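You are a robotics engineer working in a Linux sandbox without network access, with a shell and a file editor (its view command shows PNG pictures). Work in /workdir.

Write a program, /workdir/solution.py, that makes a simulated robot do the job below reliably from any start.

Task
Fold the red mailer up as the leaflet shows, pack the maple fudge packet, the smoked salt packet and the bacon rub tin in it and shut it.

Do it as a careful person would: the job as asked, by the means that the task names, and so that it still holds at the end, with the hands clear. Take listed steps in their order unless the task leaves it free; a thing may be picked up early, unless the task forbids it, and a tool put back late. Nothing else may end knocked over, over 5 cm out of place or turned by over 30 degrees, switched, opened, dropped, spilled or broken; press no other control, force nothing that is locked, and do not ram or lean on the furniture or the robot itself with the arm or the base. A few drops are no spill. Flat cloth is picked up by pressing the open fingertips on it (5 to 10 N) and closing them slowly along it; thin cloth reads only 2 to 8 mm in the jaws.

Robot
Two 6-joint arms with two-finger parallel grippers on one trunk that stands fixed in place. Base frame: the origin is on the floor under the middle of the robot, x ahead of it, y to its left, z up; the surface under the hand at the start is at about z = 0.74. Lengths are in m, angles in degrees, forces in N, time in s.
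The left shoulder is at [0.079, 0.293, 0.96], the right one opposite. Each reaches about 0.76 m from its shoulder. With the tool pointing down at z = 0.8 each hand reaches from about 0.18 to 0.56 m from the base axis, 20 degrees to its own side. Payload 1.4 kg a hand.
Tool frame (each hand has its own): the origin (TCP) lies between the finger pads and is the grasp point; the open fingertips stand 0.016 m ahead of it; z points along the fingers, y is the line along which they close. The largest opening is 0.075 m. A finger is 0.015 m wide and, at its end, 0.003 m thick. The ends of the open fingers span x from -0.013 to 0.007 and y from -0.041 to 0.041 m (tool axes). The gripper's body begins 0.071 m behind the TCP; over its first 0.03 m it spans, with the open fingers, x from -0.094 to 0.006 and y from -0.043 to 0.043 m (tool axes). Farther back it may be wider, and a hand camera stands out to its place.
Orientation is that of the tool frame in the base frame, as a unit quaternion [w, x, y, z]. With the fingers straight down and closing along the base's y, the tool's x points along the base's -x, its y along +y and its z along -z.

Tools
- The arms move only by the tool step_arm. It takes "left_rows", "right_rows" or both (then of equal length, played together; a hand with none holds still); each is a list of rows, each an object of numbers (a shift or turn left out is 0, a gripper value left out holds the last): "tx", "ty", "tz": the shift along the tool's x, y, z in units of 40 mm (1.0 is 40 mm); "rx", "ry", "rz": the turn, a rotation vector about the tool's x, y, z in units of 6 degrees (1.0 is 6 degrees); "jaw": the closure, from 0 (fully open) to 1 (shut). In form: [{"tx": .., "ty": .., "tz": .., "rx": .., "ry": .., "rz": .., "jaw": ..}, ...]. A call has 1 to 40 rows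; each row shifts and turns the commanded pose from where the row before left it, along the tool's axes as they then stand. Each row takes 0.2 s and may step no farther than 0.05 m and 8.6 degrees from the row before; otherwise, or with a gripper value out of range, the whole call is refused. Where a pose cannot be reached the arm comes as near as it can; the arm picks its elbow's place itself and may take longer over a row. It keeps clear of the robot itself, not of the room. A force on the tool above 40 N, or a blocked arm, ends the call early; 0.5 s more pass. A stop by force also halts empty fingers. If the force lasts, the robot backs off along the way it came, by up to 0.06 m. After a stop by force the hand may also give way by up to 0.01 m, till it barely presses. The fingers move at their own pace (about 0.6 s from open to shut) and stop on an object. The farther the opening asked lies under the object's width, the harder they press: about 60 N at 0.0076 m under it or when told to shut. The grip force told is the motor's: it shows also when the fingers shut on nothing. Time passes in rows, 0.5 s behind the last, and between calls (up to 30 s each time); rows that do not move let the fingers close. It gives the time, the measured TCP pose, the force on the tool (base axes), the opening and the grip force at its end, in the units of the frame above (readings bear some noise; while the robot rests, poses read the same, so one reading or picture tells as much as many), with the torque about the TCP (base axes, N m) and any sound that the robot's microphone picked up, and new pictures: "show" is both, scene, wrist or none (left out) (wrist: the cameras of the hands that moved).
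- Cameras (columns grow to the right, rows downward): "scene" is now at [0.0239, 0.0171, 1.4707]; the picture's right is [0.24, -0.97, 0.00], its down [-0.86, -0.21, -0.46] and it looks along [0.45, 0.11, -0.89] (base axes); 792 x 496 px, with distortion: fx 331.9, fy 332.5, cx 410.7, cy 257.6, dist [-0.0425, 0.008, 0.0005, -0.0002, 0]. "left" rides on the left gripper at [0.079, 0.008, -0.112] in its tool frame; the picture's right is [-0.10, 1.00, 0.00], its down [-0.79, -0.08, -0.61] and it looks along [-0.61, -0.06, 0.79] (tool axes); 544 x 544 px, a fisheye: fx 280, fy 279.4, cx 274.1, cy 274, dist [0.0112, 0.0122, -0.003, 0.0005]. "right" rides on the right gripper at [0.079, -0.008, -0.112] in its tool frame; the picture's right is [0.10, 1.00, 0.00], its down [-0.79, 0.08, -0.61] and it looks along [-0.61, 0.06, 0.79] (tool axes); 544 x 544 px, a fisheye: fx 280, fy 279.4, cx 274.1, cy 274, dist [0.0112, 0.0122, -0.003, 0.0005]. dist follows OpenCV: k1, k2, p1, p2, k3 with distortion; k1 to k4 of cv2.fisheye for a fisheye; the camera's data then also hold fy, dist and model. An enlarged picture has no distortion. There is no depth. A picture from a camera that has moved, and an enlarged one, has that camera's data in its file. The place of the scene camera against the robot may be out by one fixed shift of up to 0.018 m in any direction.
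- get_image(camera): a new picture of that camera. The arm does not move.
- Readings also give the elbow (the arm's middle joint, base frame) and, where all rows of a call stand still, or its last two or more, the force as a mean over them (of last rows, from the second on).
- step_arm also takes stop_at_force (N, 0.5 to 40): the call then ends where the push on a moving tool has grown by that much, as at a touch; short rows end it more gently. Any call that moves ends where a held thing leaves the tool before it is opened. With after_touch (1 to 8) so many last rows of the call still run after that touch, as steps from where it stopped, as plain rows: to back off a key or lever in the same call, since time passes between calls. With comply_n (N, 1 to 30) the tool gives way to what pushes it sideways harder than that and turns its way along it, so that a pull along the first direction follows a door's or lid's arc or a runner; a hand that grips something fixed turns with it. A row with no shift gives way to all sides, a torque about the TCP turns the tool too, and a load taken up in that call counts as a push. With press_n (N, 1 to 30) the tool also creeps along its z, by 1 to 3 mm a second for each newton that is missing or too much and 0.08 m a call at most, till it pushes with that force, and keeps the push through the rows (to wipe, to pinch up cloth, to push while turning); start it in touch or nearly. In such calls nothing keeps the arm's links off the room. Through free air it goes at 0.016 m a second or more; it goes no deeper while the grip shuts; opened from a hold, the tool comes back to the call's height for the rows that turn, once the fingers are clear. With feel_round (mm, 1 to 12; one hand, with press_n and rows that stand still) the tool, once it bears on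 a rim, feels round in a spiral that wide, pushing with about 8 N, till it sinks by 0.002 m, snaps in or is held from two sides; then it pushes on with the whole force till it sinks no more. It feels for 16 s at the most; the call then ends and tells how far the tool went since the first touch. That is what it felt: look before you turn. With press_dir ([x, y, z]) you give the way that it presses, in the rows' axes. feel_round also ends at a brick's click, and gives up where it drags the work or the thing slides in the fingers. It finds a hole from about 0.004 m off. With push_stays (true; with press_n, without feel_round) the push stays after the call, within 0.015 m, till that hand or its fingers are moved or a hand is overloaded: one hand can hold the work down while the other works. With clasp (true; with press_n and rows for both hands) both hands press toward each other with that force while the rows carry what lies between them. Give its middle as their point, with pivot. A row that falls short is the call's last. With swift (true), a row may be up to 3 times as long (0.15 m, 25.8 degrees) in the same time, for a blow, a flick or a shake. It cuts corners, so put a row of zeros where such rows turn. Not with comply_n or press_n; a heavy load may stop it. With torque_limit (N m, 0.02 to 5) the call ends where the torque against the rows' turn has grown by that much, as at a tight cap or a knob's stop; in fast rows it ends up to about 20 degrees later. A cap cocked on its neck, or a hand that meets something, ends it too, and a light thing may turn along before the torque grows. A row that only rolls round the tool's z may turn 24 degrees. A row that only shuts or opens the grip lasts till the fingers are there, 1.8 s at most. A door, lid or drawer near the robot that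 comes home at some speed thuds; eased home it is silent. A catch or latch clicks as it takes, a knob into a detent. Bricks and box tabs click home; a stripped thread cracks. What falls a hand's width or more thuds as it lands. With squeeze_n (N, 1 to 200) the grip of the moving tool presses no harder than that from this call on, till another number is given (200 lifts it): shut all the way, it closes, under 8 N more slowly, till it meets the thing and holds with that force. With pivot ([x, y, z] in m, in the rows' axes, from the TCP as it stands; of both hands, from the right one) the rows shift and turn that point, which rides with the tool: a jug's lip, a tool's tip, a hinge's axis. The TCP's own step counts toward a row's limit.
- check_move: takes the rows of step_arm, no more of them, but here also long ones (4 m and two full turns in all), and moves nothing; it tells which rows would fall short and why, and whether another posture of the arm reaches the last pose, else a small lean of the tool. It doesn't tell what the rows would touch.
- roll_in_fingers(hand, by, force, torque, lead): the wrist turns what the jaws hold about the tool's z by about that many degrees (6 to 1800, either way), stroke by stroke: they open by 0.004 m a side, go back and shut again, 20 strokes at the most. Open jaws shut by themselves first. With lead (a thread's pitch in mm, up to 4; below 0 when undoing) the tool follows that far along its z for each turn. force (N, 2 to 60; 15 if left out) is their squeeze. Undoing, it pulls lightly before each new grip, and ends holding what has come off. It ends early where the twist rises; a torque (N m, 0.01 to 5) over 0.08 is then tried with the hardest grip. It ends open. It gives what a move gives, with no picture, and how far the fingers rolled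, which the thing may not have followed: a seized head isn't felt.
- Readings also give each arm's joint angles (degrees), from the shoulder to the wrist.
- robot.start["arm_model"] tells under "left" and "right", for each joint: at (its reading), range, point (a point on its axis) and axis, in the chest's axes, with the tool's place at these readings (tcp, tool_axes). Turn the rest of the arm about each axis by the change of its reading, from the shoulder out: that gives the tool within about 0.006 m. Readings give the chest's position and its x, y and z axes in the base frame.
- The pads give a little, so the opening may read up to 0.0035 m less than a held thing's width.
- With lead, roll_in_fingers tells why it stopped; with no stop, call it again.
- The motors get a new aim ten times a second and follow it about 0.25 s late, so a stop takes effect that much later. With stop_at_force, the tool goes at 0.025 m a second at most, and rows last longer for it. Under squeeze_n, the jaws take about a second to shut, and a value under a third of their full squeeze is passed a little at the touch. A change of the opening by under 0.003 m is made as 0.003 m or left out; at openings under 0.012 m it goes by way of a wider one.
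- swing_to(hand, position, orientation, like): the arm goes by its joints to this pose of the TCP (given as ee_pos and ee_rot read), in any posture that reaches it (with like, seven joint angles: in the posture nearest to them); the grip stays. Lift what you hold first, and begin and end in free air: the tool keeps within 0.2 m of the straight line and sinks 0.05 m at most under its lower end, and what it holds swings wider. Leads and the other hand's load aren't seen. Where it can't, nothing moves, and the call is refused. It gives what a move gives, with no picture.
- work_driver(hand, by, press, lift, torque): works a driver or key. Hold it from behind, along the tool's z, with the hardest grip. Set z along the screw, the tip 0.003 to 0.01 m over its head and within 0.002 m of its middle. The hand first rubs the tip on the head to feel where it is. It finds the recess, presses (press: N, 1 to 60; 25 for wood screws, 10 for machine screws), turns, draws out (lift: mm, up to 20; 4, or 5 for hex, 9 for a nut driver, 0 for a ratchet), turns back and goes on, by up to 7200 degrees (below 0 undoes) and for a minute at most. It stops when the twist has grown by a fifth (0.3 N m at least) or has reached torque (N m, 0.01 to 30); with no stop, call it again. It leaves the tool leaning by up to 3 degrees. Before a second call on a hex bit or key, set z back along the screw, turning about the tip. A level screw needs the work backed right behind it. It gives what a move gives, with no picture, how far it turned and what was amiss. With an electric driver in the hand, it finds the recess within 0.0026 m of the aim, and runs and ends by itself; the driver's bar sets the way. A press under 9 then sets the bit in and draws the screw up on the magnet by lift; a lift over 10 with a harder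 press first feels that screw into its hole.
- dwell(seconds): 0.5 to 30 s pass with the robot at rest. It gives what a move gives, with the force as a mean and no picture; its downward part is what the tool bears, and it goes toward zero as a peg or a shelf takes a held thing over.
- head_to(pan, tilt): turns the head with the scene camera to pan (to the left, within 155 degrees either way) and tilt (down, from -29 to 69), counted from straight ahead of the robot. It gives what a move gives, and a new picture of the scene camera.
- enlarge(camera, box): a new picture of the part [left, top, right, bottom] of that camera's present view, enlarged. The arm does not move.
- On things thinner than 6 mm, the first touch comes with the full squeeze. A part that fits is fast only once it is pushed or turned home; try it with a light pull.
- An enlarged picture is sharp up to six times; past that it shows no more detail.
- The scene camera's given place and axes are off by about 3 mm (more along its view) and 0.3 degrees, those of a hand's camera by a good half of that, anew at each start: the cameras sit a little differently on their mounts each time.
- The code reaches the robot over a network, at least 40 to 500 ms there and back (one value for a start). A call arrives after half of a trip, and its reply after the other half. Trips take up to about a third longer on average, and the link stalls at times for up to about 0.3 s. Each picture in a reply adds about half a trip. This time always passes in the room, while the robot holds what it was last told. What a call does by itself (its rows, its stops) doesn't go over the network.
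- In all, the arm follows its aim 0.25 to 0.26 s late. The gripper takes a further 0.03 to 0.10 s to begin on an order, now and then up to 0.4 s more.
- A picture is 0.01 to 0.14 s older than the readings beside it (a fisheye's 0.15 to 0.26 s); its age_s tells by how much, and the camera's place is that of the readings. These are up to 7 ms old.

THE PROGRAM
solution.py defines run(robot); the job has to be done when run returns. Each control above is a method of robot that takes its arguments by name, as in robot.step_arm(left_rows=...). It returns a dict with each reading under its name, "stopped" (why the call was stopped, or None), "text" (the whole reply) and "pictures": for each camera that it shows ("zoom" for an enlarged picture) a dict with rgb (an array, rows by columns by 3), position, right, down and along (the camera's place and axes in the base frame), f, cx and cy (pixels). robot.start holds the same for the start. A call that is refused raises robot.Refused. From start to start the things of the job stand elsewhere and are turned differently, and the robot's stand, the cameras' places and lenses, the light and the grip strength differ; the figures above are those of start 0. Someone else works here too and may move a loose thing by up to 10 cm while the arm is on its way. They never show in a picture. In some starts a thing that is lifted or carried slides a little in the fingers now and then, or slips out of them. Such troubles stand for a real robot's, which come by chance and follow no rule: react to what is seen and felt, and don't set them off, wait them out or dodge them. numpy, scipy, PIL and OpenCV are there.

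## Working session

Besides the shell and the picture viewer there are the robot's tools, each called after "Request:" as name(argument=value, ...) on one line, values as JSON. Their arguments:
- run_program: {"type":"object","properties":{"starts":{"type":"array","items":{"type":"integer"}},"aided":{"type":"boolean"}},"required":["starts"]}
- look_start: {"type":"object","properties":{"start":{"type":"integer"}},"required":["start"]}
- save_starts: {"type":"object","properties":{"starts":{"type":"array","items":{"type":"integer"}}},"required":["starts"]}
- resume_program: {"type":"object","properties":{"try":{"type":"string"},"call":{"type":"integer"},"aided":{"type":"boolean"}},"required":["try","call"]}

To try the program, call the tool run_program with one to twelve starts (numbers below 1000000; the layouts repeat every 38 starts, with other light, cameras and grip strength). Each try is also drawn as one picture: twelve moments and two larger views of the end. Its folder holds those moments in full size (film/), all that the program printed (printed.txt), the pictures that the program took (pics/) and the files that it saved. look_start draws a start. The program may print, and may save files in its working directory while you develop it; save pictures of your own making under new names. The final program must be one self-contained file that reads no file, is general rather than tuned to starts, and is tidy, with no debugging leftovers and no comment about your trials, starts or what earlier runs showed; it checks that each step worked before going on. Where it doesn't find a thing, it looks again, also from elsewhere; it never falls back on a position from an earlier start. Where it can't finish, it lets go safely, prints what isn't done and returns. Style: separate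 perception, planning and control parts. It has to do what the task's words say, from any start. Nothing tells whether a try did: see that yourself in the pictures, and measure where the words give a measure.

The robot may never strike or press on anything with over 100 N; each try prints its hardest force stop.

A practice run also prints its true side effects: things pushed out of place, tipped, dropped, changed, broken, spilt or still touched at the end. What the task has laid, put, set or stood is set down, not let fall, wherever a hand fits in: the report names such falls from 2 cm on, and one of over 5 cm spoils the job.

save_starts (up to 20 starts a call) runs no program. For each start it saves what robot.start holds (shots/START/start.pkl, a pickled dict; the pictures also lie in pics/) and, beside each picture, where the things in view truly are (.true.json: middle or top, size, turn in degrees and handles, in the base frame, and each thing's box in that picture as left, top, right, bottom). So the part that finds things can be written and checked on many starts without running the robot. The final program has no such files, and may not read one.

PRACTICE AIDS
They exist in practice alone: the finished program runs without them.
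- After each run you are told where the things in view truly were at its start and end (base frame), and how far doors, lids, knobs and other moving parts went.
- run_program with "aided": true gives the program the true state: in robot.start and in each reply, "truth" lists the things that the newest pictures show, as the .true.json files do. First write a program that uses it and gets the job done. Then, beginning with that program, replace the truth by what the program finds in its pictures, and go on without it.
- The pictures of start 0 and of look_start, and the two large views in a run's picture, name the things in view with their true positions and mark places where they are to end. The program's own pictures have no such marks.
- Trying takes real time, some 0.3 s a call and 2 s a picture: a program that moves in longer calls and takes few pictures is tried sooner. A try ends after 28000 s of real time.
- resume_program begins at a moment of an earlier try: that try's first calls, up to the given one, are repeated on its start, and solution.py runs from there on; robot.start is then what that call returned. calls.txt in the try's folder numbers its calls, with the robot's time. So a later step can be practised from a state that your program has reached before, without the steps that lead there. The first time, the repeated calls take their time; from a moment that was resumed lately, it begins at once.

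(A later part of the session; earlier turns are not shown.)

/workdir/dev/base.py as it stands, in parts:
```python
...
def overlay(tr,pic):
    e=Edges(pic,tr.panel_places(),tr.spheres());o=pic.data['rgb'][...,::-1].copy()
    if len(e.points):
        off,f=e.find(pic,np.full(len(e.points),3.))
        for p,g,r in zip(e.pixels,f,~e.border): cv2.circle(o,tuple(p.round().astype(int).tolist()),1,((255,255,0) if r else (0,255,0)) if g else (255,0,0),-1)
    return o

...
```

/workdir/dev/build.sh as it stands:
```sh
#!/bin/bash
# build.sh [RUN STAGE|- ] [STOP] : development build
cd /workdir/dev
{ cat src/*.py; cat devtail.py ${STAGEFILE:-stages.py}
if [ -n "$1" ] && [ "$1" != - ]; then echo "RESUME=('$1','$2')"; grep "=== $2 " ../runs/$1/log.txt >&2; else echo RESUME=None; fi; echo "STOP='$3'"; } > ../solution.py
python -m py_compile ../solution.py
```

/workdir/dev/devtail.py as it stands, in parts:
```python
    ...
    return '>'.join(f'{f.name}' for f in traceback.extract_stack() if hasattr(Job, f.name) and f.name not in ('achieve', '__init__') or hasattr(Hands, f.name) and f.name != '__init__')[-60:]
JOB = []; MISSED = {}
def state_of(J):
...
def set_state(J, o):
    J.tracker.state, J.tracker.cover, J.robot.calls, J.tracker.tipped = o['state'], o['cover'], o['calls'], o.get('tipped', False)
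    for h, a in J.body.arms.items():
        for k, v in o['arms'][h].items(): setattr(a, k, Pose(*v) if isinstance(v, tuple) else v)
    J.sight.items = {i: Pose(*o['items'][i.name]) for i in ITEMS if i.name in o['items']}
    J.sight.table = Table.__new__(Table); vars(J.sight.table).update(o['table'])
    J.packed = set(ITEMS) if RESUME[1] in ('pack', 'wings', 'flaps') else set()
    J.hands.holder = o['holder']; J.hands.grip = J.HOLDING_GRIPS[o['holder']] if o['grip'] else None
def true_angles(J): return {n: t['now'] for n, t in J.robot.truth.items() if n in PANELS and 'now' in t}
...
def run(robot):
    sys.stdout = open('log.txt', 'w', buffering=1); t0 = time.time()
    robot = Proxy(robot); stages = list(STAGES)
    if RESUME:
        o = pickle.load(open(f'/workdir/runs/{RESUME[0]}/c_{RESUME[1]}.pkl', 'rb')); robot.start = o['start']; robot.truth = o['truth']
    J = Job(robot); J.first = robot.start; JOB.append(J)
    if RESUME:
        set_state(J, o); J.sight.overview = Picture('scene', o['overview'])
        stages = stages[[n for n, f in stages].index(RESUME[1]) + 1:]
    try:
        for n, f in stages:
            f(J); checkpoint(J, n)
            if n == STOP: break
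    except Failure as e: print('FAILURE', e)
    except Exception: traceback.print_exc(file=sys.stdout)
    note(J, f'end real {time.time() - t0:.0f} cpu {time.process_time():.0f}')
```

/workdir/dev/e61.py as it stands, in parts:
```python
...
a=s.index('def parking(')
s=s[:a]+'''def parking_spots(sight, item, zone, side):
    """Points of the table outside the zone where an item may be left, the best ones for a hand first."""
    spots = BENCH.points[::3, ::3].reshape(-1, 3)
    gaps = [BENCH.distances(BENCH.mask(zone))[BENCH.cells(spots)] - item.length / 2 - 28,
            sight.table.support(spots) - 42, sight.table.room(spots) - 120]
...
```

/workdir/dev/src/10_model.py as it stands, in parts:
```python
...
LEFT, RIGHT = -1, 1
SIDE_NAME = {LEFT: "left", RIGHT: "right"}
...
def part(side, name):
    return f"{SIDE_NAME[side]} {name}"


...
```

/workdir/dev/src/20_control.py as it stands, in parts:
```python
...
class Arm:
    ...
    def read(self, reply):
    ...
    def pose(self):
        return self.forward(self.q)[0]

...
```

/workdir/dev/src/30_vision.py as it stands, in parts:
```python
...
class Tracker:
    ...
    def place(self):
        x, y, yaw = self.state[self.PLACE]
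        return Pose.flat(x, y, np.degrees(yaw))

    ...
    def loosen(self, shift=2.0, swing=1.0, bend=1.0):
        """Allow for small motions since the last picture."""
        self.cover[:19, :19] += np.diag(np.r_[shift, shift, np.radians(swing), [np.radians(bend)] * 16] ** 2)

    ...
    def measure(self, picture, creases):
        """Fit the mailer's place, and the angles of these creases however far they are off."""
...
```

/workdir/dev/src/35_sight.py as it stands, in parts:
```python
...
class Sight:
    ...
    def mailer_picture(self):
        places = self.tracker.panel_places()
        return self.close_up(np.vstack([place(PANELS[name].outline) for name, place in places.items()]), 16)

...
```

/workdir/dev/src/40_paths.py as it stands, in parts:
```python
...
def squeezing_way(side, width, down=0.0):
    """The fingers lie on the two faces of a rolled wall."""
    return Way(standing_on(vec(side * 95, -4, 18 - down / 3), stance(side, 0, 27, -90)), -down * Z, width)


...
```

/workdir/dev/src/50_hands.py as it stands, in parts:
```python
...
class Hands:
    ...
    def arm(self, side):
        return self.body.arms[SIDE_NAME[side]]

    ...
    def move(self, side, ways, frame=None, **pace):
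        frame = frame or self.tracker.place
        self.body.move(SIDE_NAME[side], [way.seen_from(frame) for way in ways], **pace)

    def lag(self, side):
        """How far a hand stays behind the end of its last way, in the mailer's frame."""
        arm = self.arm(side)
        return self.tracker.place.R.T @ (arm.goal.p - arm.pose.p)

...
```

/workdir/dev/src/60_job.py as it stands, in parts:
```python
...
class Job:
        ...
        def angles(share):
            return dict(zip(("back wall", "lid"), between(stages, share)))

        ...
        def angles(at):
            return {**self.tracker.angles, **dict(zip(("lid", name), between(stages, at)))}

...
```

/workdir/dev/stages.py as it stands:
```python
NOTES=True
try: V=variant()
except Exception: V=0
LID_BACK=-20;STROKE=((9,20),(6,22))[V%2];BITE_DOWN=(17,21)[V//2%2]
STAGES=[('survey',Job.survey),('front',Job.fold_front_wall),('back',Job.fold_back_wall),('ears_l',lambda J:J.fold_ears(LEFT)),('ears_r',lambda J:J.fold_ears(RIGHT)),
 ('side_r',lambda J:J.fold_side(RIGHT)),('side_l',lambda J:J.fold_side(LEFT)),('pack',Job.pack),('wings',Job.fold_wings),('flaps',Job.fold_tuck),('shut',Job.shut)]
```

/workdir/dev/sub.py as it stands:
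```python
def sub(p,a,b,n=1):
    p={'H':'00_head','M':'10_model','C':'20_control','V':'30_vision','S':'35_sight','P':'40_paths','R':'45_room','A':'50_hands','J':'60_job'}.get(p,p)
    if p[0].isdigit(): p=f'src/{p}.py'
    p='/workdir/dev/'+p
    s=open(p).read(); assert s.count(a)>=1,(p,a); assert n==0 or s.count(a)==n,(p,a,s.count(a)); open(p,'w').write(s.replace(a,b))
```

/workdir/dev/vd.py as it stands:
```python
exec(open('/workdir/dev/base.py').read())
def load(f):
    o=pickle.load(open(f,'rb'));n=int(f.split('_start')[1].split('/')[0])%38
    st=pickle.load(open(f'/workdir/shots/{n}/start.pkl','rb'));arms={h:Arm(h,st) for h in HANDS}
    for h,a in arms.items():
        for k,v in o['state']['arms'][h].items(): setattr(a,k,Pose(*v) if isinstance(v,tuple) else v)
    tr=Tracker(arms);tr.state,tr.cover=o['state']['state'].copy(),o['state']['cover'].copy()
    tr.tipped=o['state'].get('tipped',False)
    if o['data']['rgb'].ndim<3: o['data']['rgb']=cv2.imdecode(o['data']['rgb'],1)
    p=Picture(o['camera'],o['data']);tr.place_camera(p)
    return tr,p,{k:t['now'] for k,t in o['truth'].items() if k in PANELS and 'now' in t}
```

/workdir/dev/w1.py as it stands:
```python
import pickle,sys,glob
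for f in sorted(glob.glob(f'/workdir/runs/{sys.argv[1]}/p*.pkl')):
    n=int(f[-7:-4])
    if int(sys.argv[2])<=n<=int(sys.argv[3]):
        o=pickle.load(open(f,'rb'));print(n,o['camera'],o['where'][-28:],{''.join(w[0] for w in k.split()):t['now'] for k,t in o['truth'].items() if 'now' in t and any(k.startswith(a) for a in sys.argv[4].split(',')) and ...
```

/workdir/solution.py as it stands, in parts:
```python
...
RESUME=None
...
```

```bash
cd /workdir/runs; v(){ grep -v 'journey' 056_start$1/log.txt | sed -n "/=== $2/,\$p" | cut -c1-140 | head -${3:-60}; }; echo 309; v 309 wings 50; for s in 310 352 393 394; do echo $s; v $s flaps 40 | grep -v '===\|shut the' | sed 's/lead.*lag//; s/rerr.*//; s/^\[[0-9]* [0-9]*s\] *//; s/closing//; s/  */ /g' | paste -sd'|' ; done; grep -c CHEAT 056_*/log.txt | paste -sd' '
```

```text
309
=== wings call 436
[437 1025s]   measured l~-9 tf~4 rfe~80(TRUE 90) | 
[437 1025s] bend the tuck flap
[449 1057s]   tuck pinched: tf=3
[452 1064s]   tuck bent: l=-6 tf=81
[457 1082s]   measured l~-6 tf~43 | tf=47
=== flaps call 457
[458 1082s]   measured l~-5 tf~41 | 
[458 1082s] shut the lid
[464 1099s]   closing (12, 54) lead [0. 0. 0.] lag [-4.  2. 11.]: bw=91 l=14 tf=50 rerr[  4.  -2. -11.]
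[467 1104s]   closing (22, 75) lead [-0.  2.  9.] lag [-5.  1.  5.]: l=26 tf=64 rerr[  5.  -3. -14.]
[470 1108s]   closing (35, 96) lead [-0.  3. 13.] lag [-6.  9. -0.]: l=44 tf=67 rerr[  6. -12. -12.]
[473 1111s]   closing (46, 112) lead [-0. 10. 12.] lag [-6. 12. -2.]: l=57 tf=79 rerr[  6. -22. -10.]
[476 1115s]   closing (50, 116) lead [-0. 20. 11.] lag [-6.  9.  4.]: bw=87 l=65 tf=94 rerr[  6. -29. -14.]
[479 1118s]   closing (58, 118) lead [-0. 20. 14.] lag [-13.  -3.   3.]: l=73 tf=82 at[415.   0. -77.   0.] rerr[ 13. -17. -17.]
[482 1122s]   closing (67, 114) lead [-0. 18. 16.] lag [-13.  -5.   1.]: l=80 tf=78 rerr[ 13. -13. -17.]
[485 1126s]   released: tf=54 rerr[ 14. -11. -15.]
   fit 492 scene 0.31 shut>measured
   fit 494 scene 0.52 shut>measured
   fit 496 scene 0.49 shut>measured
While trying to shut the lid: the mailer is not to be seen
[497 1151s]   measured l~51 tf~74 | bw=91 l=51
[497 1151s] shut the lid
[506 1177s]   closing (46, 112) lead [0. 0. 0.] lag [-7. 15. 12.]: l=69 tf=71 rerr[  7. -15. -12.]
[509 1181s]   closing (50, 116) lead [-0. 12.  9.] lag [-7.  7.  5.]: bw=87 tf=86 rerr[  7. -19. -14.]
[512 1184s]   closing (58, 118) lead [-0. 18. 13.] lag [-7.  6.  6.]: fw=91 l=77 tf=82 rerr[  7. -24. -19.]
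[515 1188s]   closing (67, 114) lead [-0. 20. 18.] lag [-8.  5. -2.]: l=81 tf=78 rerr[  8. -25. -16.]
[518 1192s]   released: bw=91 l=85 tf=53 at[419.   0. -75.   0.] rerr[ 11. -15. -17.]
[525 1217s]   measured l~54 tf~74 | l=55 rwt=88
FAILURE could not shut the lid
[527 1217s]   end real 3376 cpu 92: 
310
measured l~-4 tf~48 | | (12, 54) [-1. 3. 4.]: l=12| (22, 75) [-1. -0. 4.]: l=21 tf=76 | (35, 96) [-3. 4. 5.]: l=39 tf=93 | (46, 112) [-3. -1. -3.]: l=46 tf=113 | (50, 116) [-3. 1. -1.]: l=52 | (58, 118) [-2. 2. 3.]: l=64 | (67, 114) [-2. -1. 2.]: l=73 |released: l=68 tf=104 |measured l~31 tf~96 rfe~80(TRUE 90) | l=92 tf=88| fit 451 left 0.57 hut>shut_lid>hold_down>come_to| (46, 112) [-7. 6. 9.]: | (50, 116) [-6. -2. 1.]: | (58, 118) [-6. -2. 2.]: | (67, 114) [-8. 1. 3.]: |released: rwt=88 |measured l~31 tf~92 rfe~80(TRUE 90) | | fit 479 left 0.56 hut>shut_lid>hold_down>come_to| (35, 96) [-7. 12. 6.]: | (46, 112) [-6. -5. 3.]: | (50, 116) [-7. -4. 0.]: | (58, 118) [-7. -2. 3.]: | (67, 114) [-8. 2. 2.]: |released: |measured l~31 tf~96 rfe~79(TRUE 90) | |end real 2896 cpu 86: 
352
measured l~-0 tf~36(TRUE 47) | | (12, 54) [-4. 6. 14.]: bw=91 l=13 tf=58 | (22, 75) [-4. -5. 2.]: l=20 tf=70 | (35, 96) [-5. 9. 0.]: l=41 | (46, 112) [-4. 7. -3.]: l=50 tf=96 | (50, 116) [-5. 4. 0.]: l=56 tf=111 | (58, 118) [-4. 2. 6.]: bw=88 l=68 tf=116 | (67, 114) [-4. -2. 3.]: l=75 |released: l=72 tf=102 |measured l~32 tf~92 | bw=91 l=91 tf=88| fit 491 left 0.56 hut>shut_lid>hold_down>come_to| (35, 96) [-8. 13. 11.]: | (46, 112) [-9. -4. 5.]: | (50, 116) [-8. -4. 3.]: | (58, 118) [-8. -3. 0.]: | (67, 114) [-10. 1. -1.]: |released: |measured l~31 tf~92 | | fit 522 left 0.56 hut>shut_lid>hold_down>come_to| (35, 96) [-4. 13. 8.]: | (46, 112) [-7. -5. 5.]: | (50, 116) [-8. -3. 3.]: | (58, 118) [-6.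 -2. 4.]: | (67, 114) [-6. 2. -0.]: |released: |measured l~32 tf~96 | |end real 3313 cpu 94: 
393
measured l~-3 tf~45 lwt~96(TRUE 82) | | (12, 54) [1. 5. 7.]: bw=91 l=15 tf=49 | (22, 75) [-0. 2. 5.]: l=26 tf=67 | (35, 96) [-1. 8. 1.]: l=42 tf=75 | (46, 112) [-1. 2. -2.]: l=49 tf=103 | (50, 116) [-1. -0. -2.]: l=54 tf=113 | (58, 118) [-2. -2. 1.]: l=61 | STOPPED 557 shut>shut_lid>move>move stopped in row 7 (right hand): the held thing left the tool; the comma [-0.7, 1.6, 2.3] [-1.3, -0.2, | (67, 114) [-2. -5. -1.]: l=68 |released: l=63 tf=105 |measured l~31 tf~80 lwt~96(TRUE 83) rfe~80(TRUE 90) | l=92 tf=88| fit 573 left 0.56 hut>shut_lid>hold_down>come_to| (35, 96) [-7. 8. 7.]: | (46, 112) [-7. -7. 3.]: | (50, 116) [-6. -5. 2.]: | (58, 118) [-5. -2. -1.]: | (67, 114) [-6. 1. -2.]: |released: |measured l~31 tf~80 lwt~95(TRUE 83) rfe~79(TRUE 90) | | fit 604 left 0.56 hut>shut_lid>hold_down>come_to| (35, 96) [-7. 10. 8.]: | (46, 112) [-6. -9. -0.]: | (50, 116) [-7. -4. 3.]: | (58, 118) [-6. -2. 3.]: | (67, 114) [-6. 1. -2.]: |released: |measured l~31 tf~76 lwt~95(TRUE 83) rfe~79(TRUE 90) | |end real 3348 cpu 111: 
394
measured l~0 tf~36(TRUE 47) | | (12, 54) [-5. 8. 11.]: bw=91 l=13 tf=61 | (22, 75) [-5. -4. 1.]: l=19 tf=76 | (35, 96) [-7. 8. 1.]: l=40 tf=79 | (46, 112) [-7. 1. -4.]: l=47 tf=107 | (50, 116) [-7. 1. 0.]: l=54 tf=116 | (58, 118) [-6. 2. 3.]: l=65 | (67, 114) [-6. -2. 2.]: l=74 |released: l=70 tf=103 |measured l~89 tf~85 | l=91 tf=88|end real 2592 cpu 82: 
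056_start305/log.txt:0 056_start309/log.txt:0 056_start310/log.txt:0 056_start349/log.txt:0 056_start350/log.txt:0 056_start352/log.txt:0 056_start392/log.txt:0 056_start393/log.txt:0 056_start394/log.txt:0 056_start421/log.txt:0 056_start433/log.txt:0 056_start434/log.txt:0
```

```bash
cd /workdir/dev; python w1.py 056_start433 121 131 'back,right lid'; ls ../runs/056_start433/film | head -20; python - <<'E'
exec(open('/workdir/dev/vd.py').read())
ims=[]
for f,cs in (('056_start433/p126',()),('056_start433/p129',()),('056_start433/p142',()),('056_start310/p451',('lid','tuck flap'))):
    tr,p,T=load(f'/workdir/runs/{f}.pkl');s0=tr.state.copy();tr.loosen();r=tr.measure(p,cs);print(f,r,round(tr.share,2),tr.place.p,np.degrees(tr.state[43:49]),np.degrees(s0[43:49]),{c:tr.angles[c] for c in cs})
    im=overlay(tr,p);ims.append(cv2.resize(im,(int(im.shape[1]*420/im.shape[0]),420)))
cv2.imwrite('/workdir/view/a.png',np.hstack(ims))
E
```

```text
122 left lift_back_wall>press>come_to {'bw': 11.2}
124 scene old_back_wall>lift_back_wall {'bw': 11.2}
126 right _wall>lift_back_wall>come_to {'bw': 11.2, 'rlw': 0.2}
129 scene ack_wall>lift_back_wall>note {'bw': 14.4, 'rlw': 18.6}
00_0s.png
01_22s.png
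02_41s.png
03_74s.png
04_96s.png
05_147s.png
06_181s.png
07_247s.png
08_317s.png
09_452s.png
10_534s.png
11_598s.png
056_start433/p126 True 0.84 [375.1  11.7   0. ] [ 1.5  0.5 -0.6 -4.5  0.4 -4.8] [ 1.6  0.6 -1.  -4.1  0.3 -4.3] {}
056_start433/p129 True 0.89 [374.5  11.3   0. ] [ 1.4  0.3 -0.3 -4.8  0.2 -5. ] [ 1.5  0.5 -0.5 -4.6  0.3 -4.9] {}
056_start433/p142 True 0.78 [376.1  12.    0. ] [ 1.5  0.4 -0.3 -4.7  0.3 -5. ] [ 1.5  0.5 -0.4 -4.6  0.3 -4.9] {}
056_start310/p451 True 0.84 [394.6  -8.8   0. ] [-0.4  0.6 -0.4 -0.2 -0.4 -1.8] [-0.4  0.6 -0.4 -0.2 -0.4 -1.8] {'lid': 93.87535526078018, 'tuck flap': 84.0}
```

View /workdir/view/a.png

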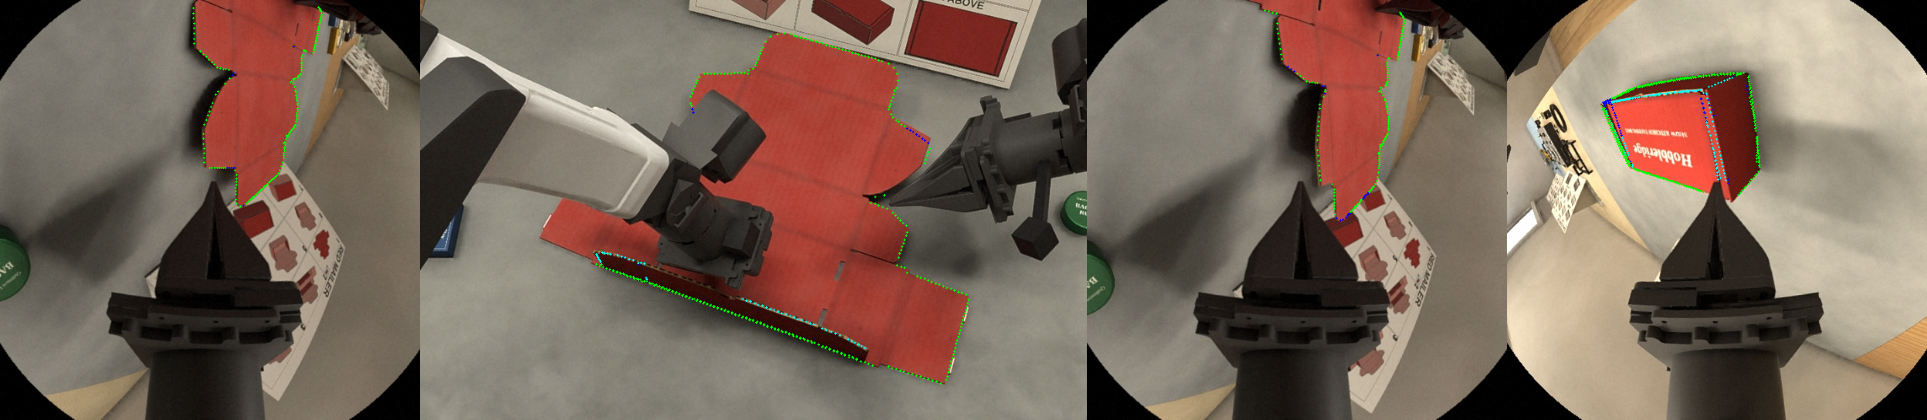

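```bash
cd /workdir/dev; python - <<'E'
from sub import sub
sub('devtail.py',"""        stages = stages[[n for n, f in stages].index(RESUME[1]) + 1:]""","""        stages = stages[[n for n, f in stages].index(RESUME[1]) + 1:]
        if AT:
            p = pickle.load(open(f'/workdir/runs/{RESUME[0]}/p{AT:03d}.pkl', 'rb')); set_state(J, {**o, **p['state']}); robot.truth = p['truth']""")
sub('devtail.py',"JOB = []; MISSED = {}","JOB = []; MISSED = {}; AT = None")
E
cat > st_a.py <<'E'
exec(open('/workdir/dev/stages.py').read())
AT=262
def show(J,tag,side=RIGHT):
    J.sight.mailer_picture();T=true_angles(J);r=J.robot.last;h=SIDE_NAME[side]
    print(f"{tag}: w{r[h+'_width']*1000:.2f} g{r[h+'_grip_force']} F{r[h+'_contact_force']} z{J.hands.arm(side).pose.p[2]:.1f} lag{J.hands.lag(side)}",[T.get(part(side,n)) for n in('outer wall','wall top','inner wall')],J.body.clicks)
def exp(J):
    H=J.hands;s=RIGHT;show(J,'start')
    for n in (6,9,12,15,18,22,26):
        H.move(s,[squeezing_way(s,0)],rest=8,squeeze_n=n);show(J,f'sq {n}')
        if J.body.clicks: return
    for n in (12,6,2):
        H.move(s,[squeezing_way(s,0)],rest=6,squeeze_n=n);show(J,f'sq {n}')
        if J.body.clicks: return
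    for w in (7,8.6,9.5):
        H.move(s,[squeezing_way(s,w)],rest=8,squeeze_n=200);show(J,f'w {w}')
        if J.body.clicks: return
STAGES=[('ears_r',None),('exp',exp)]
E
STAGEFILE=st_a.py ./build.sh 056_start305 ears_r
```

```text
=== ears_r call 234
```

Request:
resume_program(try="056_start305", call=262, aided=true)

```text
start 305: the program ran to its end; ended at 651 s after 28 calls; force stops 1, the hardest at 40 N; side effects: gift box front is still touched; gift box right side is still touched; gift box right inner is still touched; picture: runs/057_start305/film.png
truly, at the start (base frame, m): red mailer middle [0.36, 0.038, 0.741], turned -75.0 degrees; maple fudge packet middle [0.561, 0.24, 0.749], turned -19.0 degrees; red mailer inside top [0.364, 0.039, 0.743], turned -75.0 degrees; smoked salt packet middle [0.3, 0.344, 0.749], turned -52.0 degrees; bacon rub tin middle [0.504, -0.29, 0.749], turned -123.0 degrees; red mailer right front ear middle [0.307, -0.1, 0.741], turned to -0.0 degrees (shut 90.0, open 0.0); red mailer right outer wall middle [0.394, -0.088, 0.741], turned to -0.0 degrees (shut 90.0, open 0.0); red mailer right wall top middle [0.403, -0.121, 0.741], turned to 0.0 degrees (shut 90.0, open 0.0); red mailer front wall middle [0.275, 0.016, 0.741], turned to 0.0 degrees (shut 90.0, open 0.0); red mailer right inner wall middle [0.412, -0.154, 0.741], turned to 0.0 degrees (shut 90.0, open 0.0); red mailer right back ear middle [0.475, -0.056, 0.741], turned to 0.0 degrees (shut 90.0, open 0.0); red mailer back wall middle [0.445, 0.061, 0.741], turned to -0.0 degrees (shut 90.0, open 0.0); red mailer left outer wall middle [0.327, 0.164, 0.741], turned to -0.0 degrees (shut 90.0, open 0.0); red mailer left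 wall top middle [0.318, 0.197, 0.741], turned to 0.0 degrees (shut 90.0, open 0.0); red mailer left front ear middle [0.246, 0.132, 0.741], turned to -0.0 degrees (shut 90.0, open 0.0); red mailer left inner wall middle [0.309, 0.231, 0.741], turned to 0.0 degrees (shut 90.0, open 0.0)
truly, at the end (base frame, m): red mailer middle [0.396, 0.007, 0.742], turned -87.0 degrees; maple fudge packet middle [0.43, 0.352, 0.749], turned 0.0 degrees; red mailer inside top [0.4, 0.007, 0.743], turned -87.0 degrees; smoked salt packet middle [0.3, 0.344, 0.749], turned -52.0 degrees; bacon rub tin middle [0.423, -0.341, 0.749], turned -32.0 degrees; red mailer right front ear middle [0.368, -0.09, 0.773], turned to 89.5 degrees (shut 90.0, open 0.0); red mailer right inner wall middle [0.401, -0.084, 0.776], turned to 109.6 degrees (shut 90.0, open 0.0); red mailer right outer wall middle [0.402, -0.091, 0.773], turned to 89.9 degrees (shut 90.0, open 0.0); red mailer right wall top middle [0.401, -0.088, 0.806], turned to 69.2 degrees (shut 90.0, open 0.0); red mailer left front ear middle [0.357, 0.099, 0.773], turned to 90.9 degrees (shut 90.0, open 0.0); red mailer right back ear middle [0.435, -0.086, 0.774], turned to 89.5 degrees (shut 90.0, open 0.0); red mailer front wall middle [0.338, 0.004, 0.773], turned to 86.4 degrees (shut 90.0, open 0.0); red mailer left back ear middle [0.425, 0.101, 0.774], turned to 96.7 degrees (shut 90.0, open 0.0); red mailer left outer wall middle [0.388, 0.137, 0.742], turned to 0.8 degrees (shut 90.0, open 0.0); red mailer right lid wing middle [0.469, -0.099, 0.86], turned to 6.4 degrees (shut 90.0, open 0.0); red mailer back wall middle [0.455, 0.01, 0.773], turned to 85.4 degrees (shut 90.0, open 0.0)
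truly, parts that move: red mailer right front ear turns from 90 (shut) to 0 (open) degrees: -0 at the start, -17.4 to 164.5 on the way, 89.5 at the end; red mailer right outer wall turns from 90 (shut) to 0 (open) degrees: -0 at the start, -0 to 90.4 on the way, 89.9 at the end; red mailer right wall top turns from 90 (shut) to 0 (open) degrees: 0 at the start, -0.2 to 96.6 on the way, 69.2 at the end; red mailer front wall turns from 90 (shut) to 0 (open) degrees: 0 at the start, 0 to 144.2 on the way, 86.4 at the end; red mailer right inner wall turns from 90 (shut) to 0 (open) degrees: 0 at the start, -0.2 to 110.3 on the way, 109.6 at the end; red mailer right back ear turns from 90 (shut) to 0 (open) degrees: 0 at the start, -30.6 to 161 on the way, 89.5 at the end; red mailer back wall turns from 90 (shut) to 0 (open) degrees: -0 at the start, -0.5 to 148.9 on the way, 85.4 at the end; red mailer left outer wall turns from 90 (shut) to 0 (open) degrees: -0 at the start, -0.2 to 4.7 on the way, 0.8 at the end
```

```bash
cd /workdir/runs; cut -c1-150 $(ls -d 0* | tail -1)/log.txt
```

```text
start: w25.10 g4.6 F[-6.5, -5.9, 6.5] z16.4 lag[12.  4. -6.] [89.1, 96.6, 65.0] 0
sq 6: w19.50 g3.8 F[-1.3, -2.6, -0.9] z24.8 lag[ 8.  4. -4.] [89.0, 83.9, 82.7] 0
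sq 9: w18.80 g8.6 F[-1.5, -2.5, -0.2] z24.9 lag[ 7.  4. -4.] [89.0, 83.1, 83.9] 0
sq 12: w18.80 g8.7 F[-1.1, -2.6, -0.5] z25.0 lag[ 7.  4. -4.] [89.0, 82.8, 84.4] 0
sq 15: w16.50 g12.1 F[-1.6, -3.3, -0.5] z24.9 lag[ 6.  4. -4.] [89.9, 75.9, 93.8] 0
sq 18: w11.90 g10.9 F[-2.4, -2.6, 0.1] z24.9 lag[ 4.  4. -4.] [90.3, 68.8, 109.0] 0
sq 22: w8.90 g16.9 F[-0.9, -1.3, -0.1] z25.0 lag[ 2.  3. -4.] [90.0, 69.8, 110.3] 0
sq 26: w8.90 g23.5 F[-1.4, -2.2, -0.6] z25.1 lag[ 2.  3. -4.] [90.0, 69.8, 110.2] 0
sq 12: w8.90 g13.0 F[-2.6, -1.9, -0.7] z25.0 lag[ 2.  3. -4.] [90.0, 69.9, 110.2] 0
sq 6: w9.20 g7.0 F[-1.3, -1.6, -0.1] z25.1 lag[ 2.  3. -4.] [90.0, 69.9, 110.1] 0
sq 2: w9.20 g6.7 F[-2.7, -2.3, -0.4] z25.0 lag[ 2.  3. -4.] [90.0, 70.0, 110.1] 0
w 7: w8.90 g16.8 F[-2.6, -3.1, 0.4] z25.0 lag[ 2.  3. -4.] [90.0, 70.0, 110.1] 0
w 8.6: w8.30 g59.8 F[-1.5, -3.0, -2.6] z25.1 lag[ 2.  3. -4.] [90.0, 69.9, 110.2] 0
w 9.5: w9.90 g6.6 F[-2.0, -3.0, -0.3] z25.2 lag[ 3.  3. -4.] [89.9, 69.3, 109.6] 0
=== exp call 289
[290 650s]   end real 174 cpu 3: fw=86 bw=85 l=-3 lfe=91 lbe=97 rfe=90 rbe=90 row=90 rwt=69 riw=110 rlw=6 at[396.   7. -87.   0.]
```

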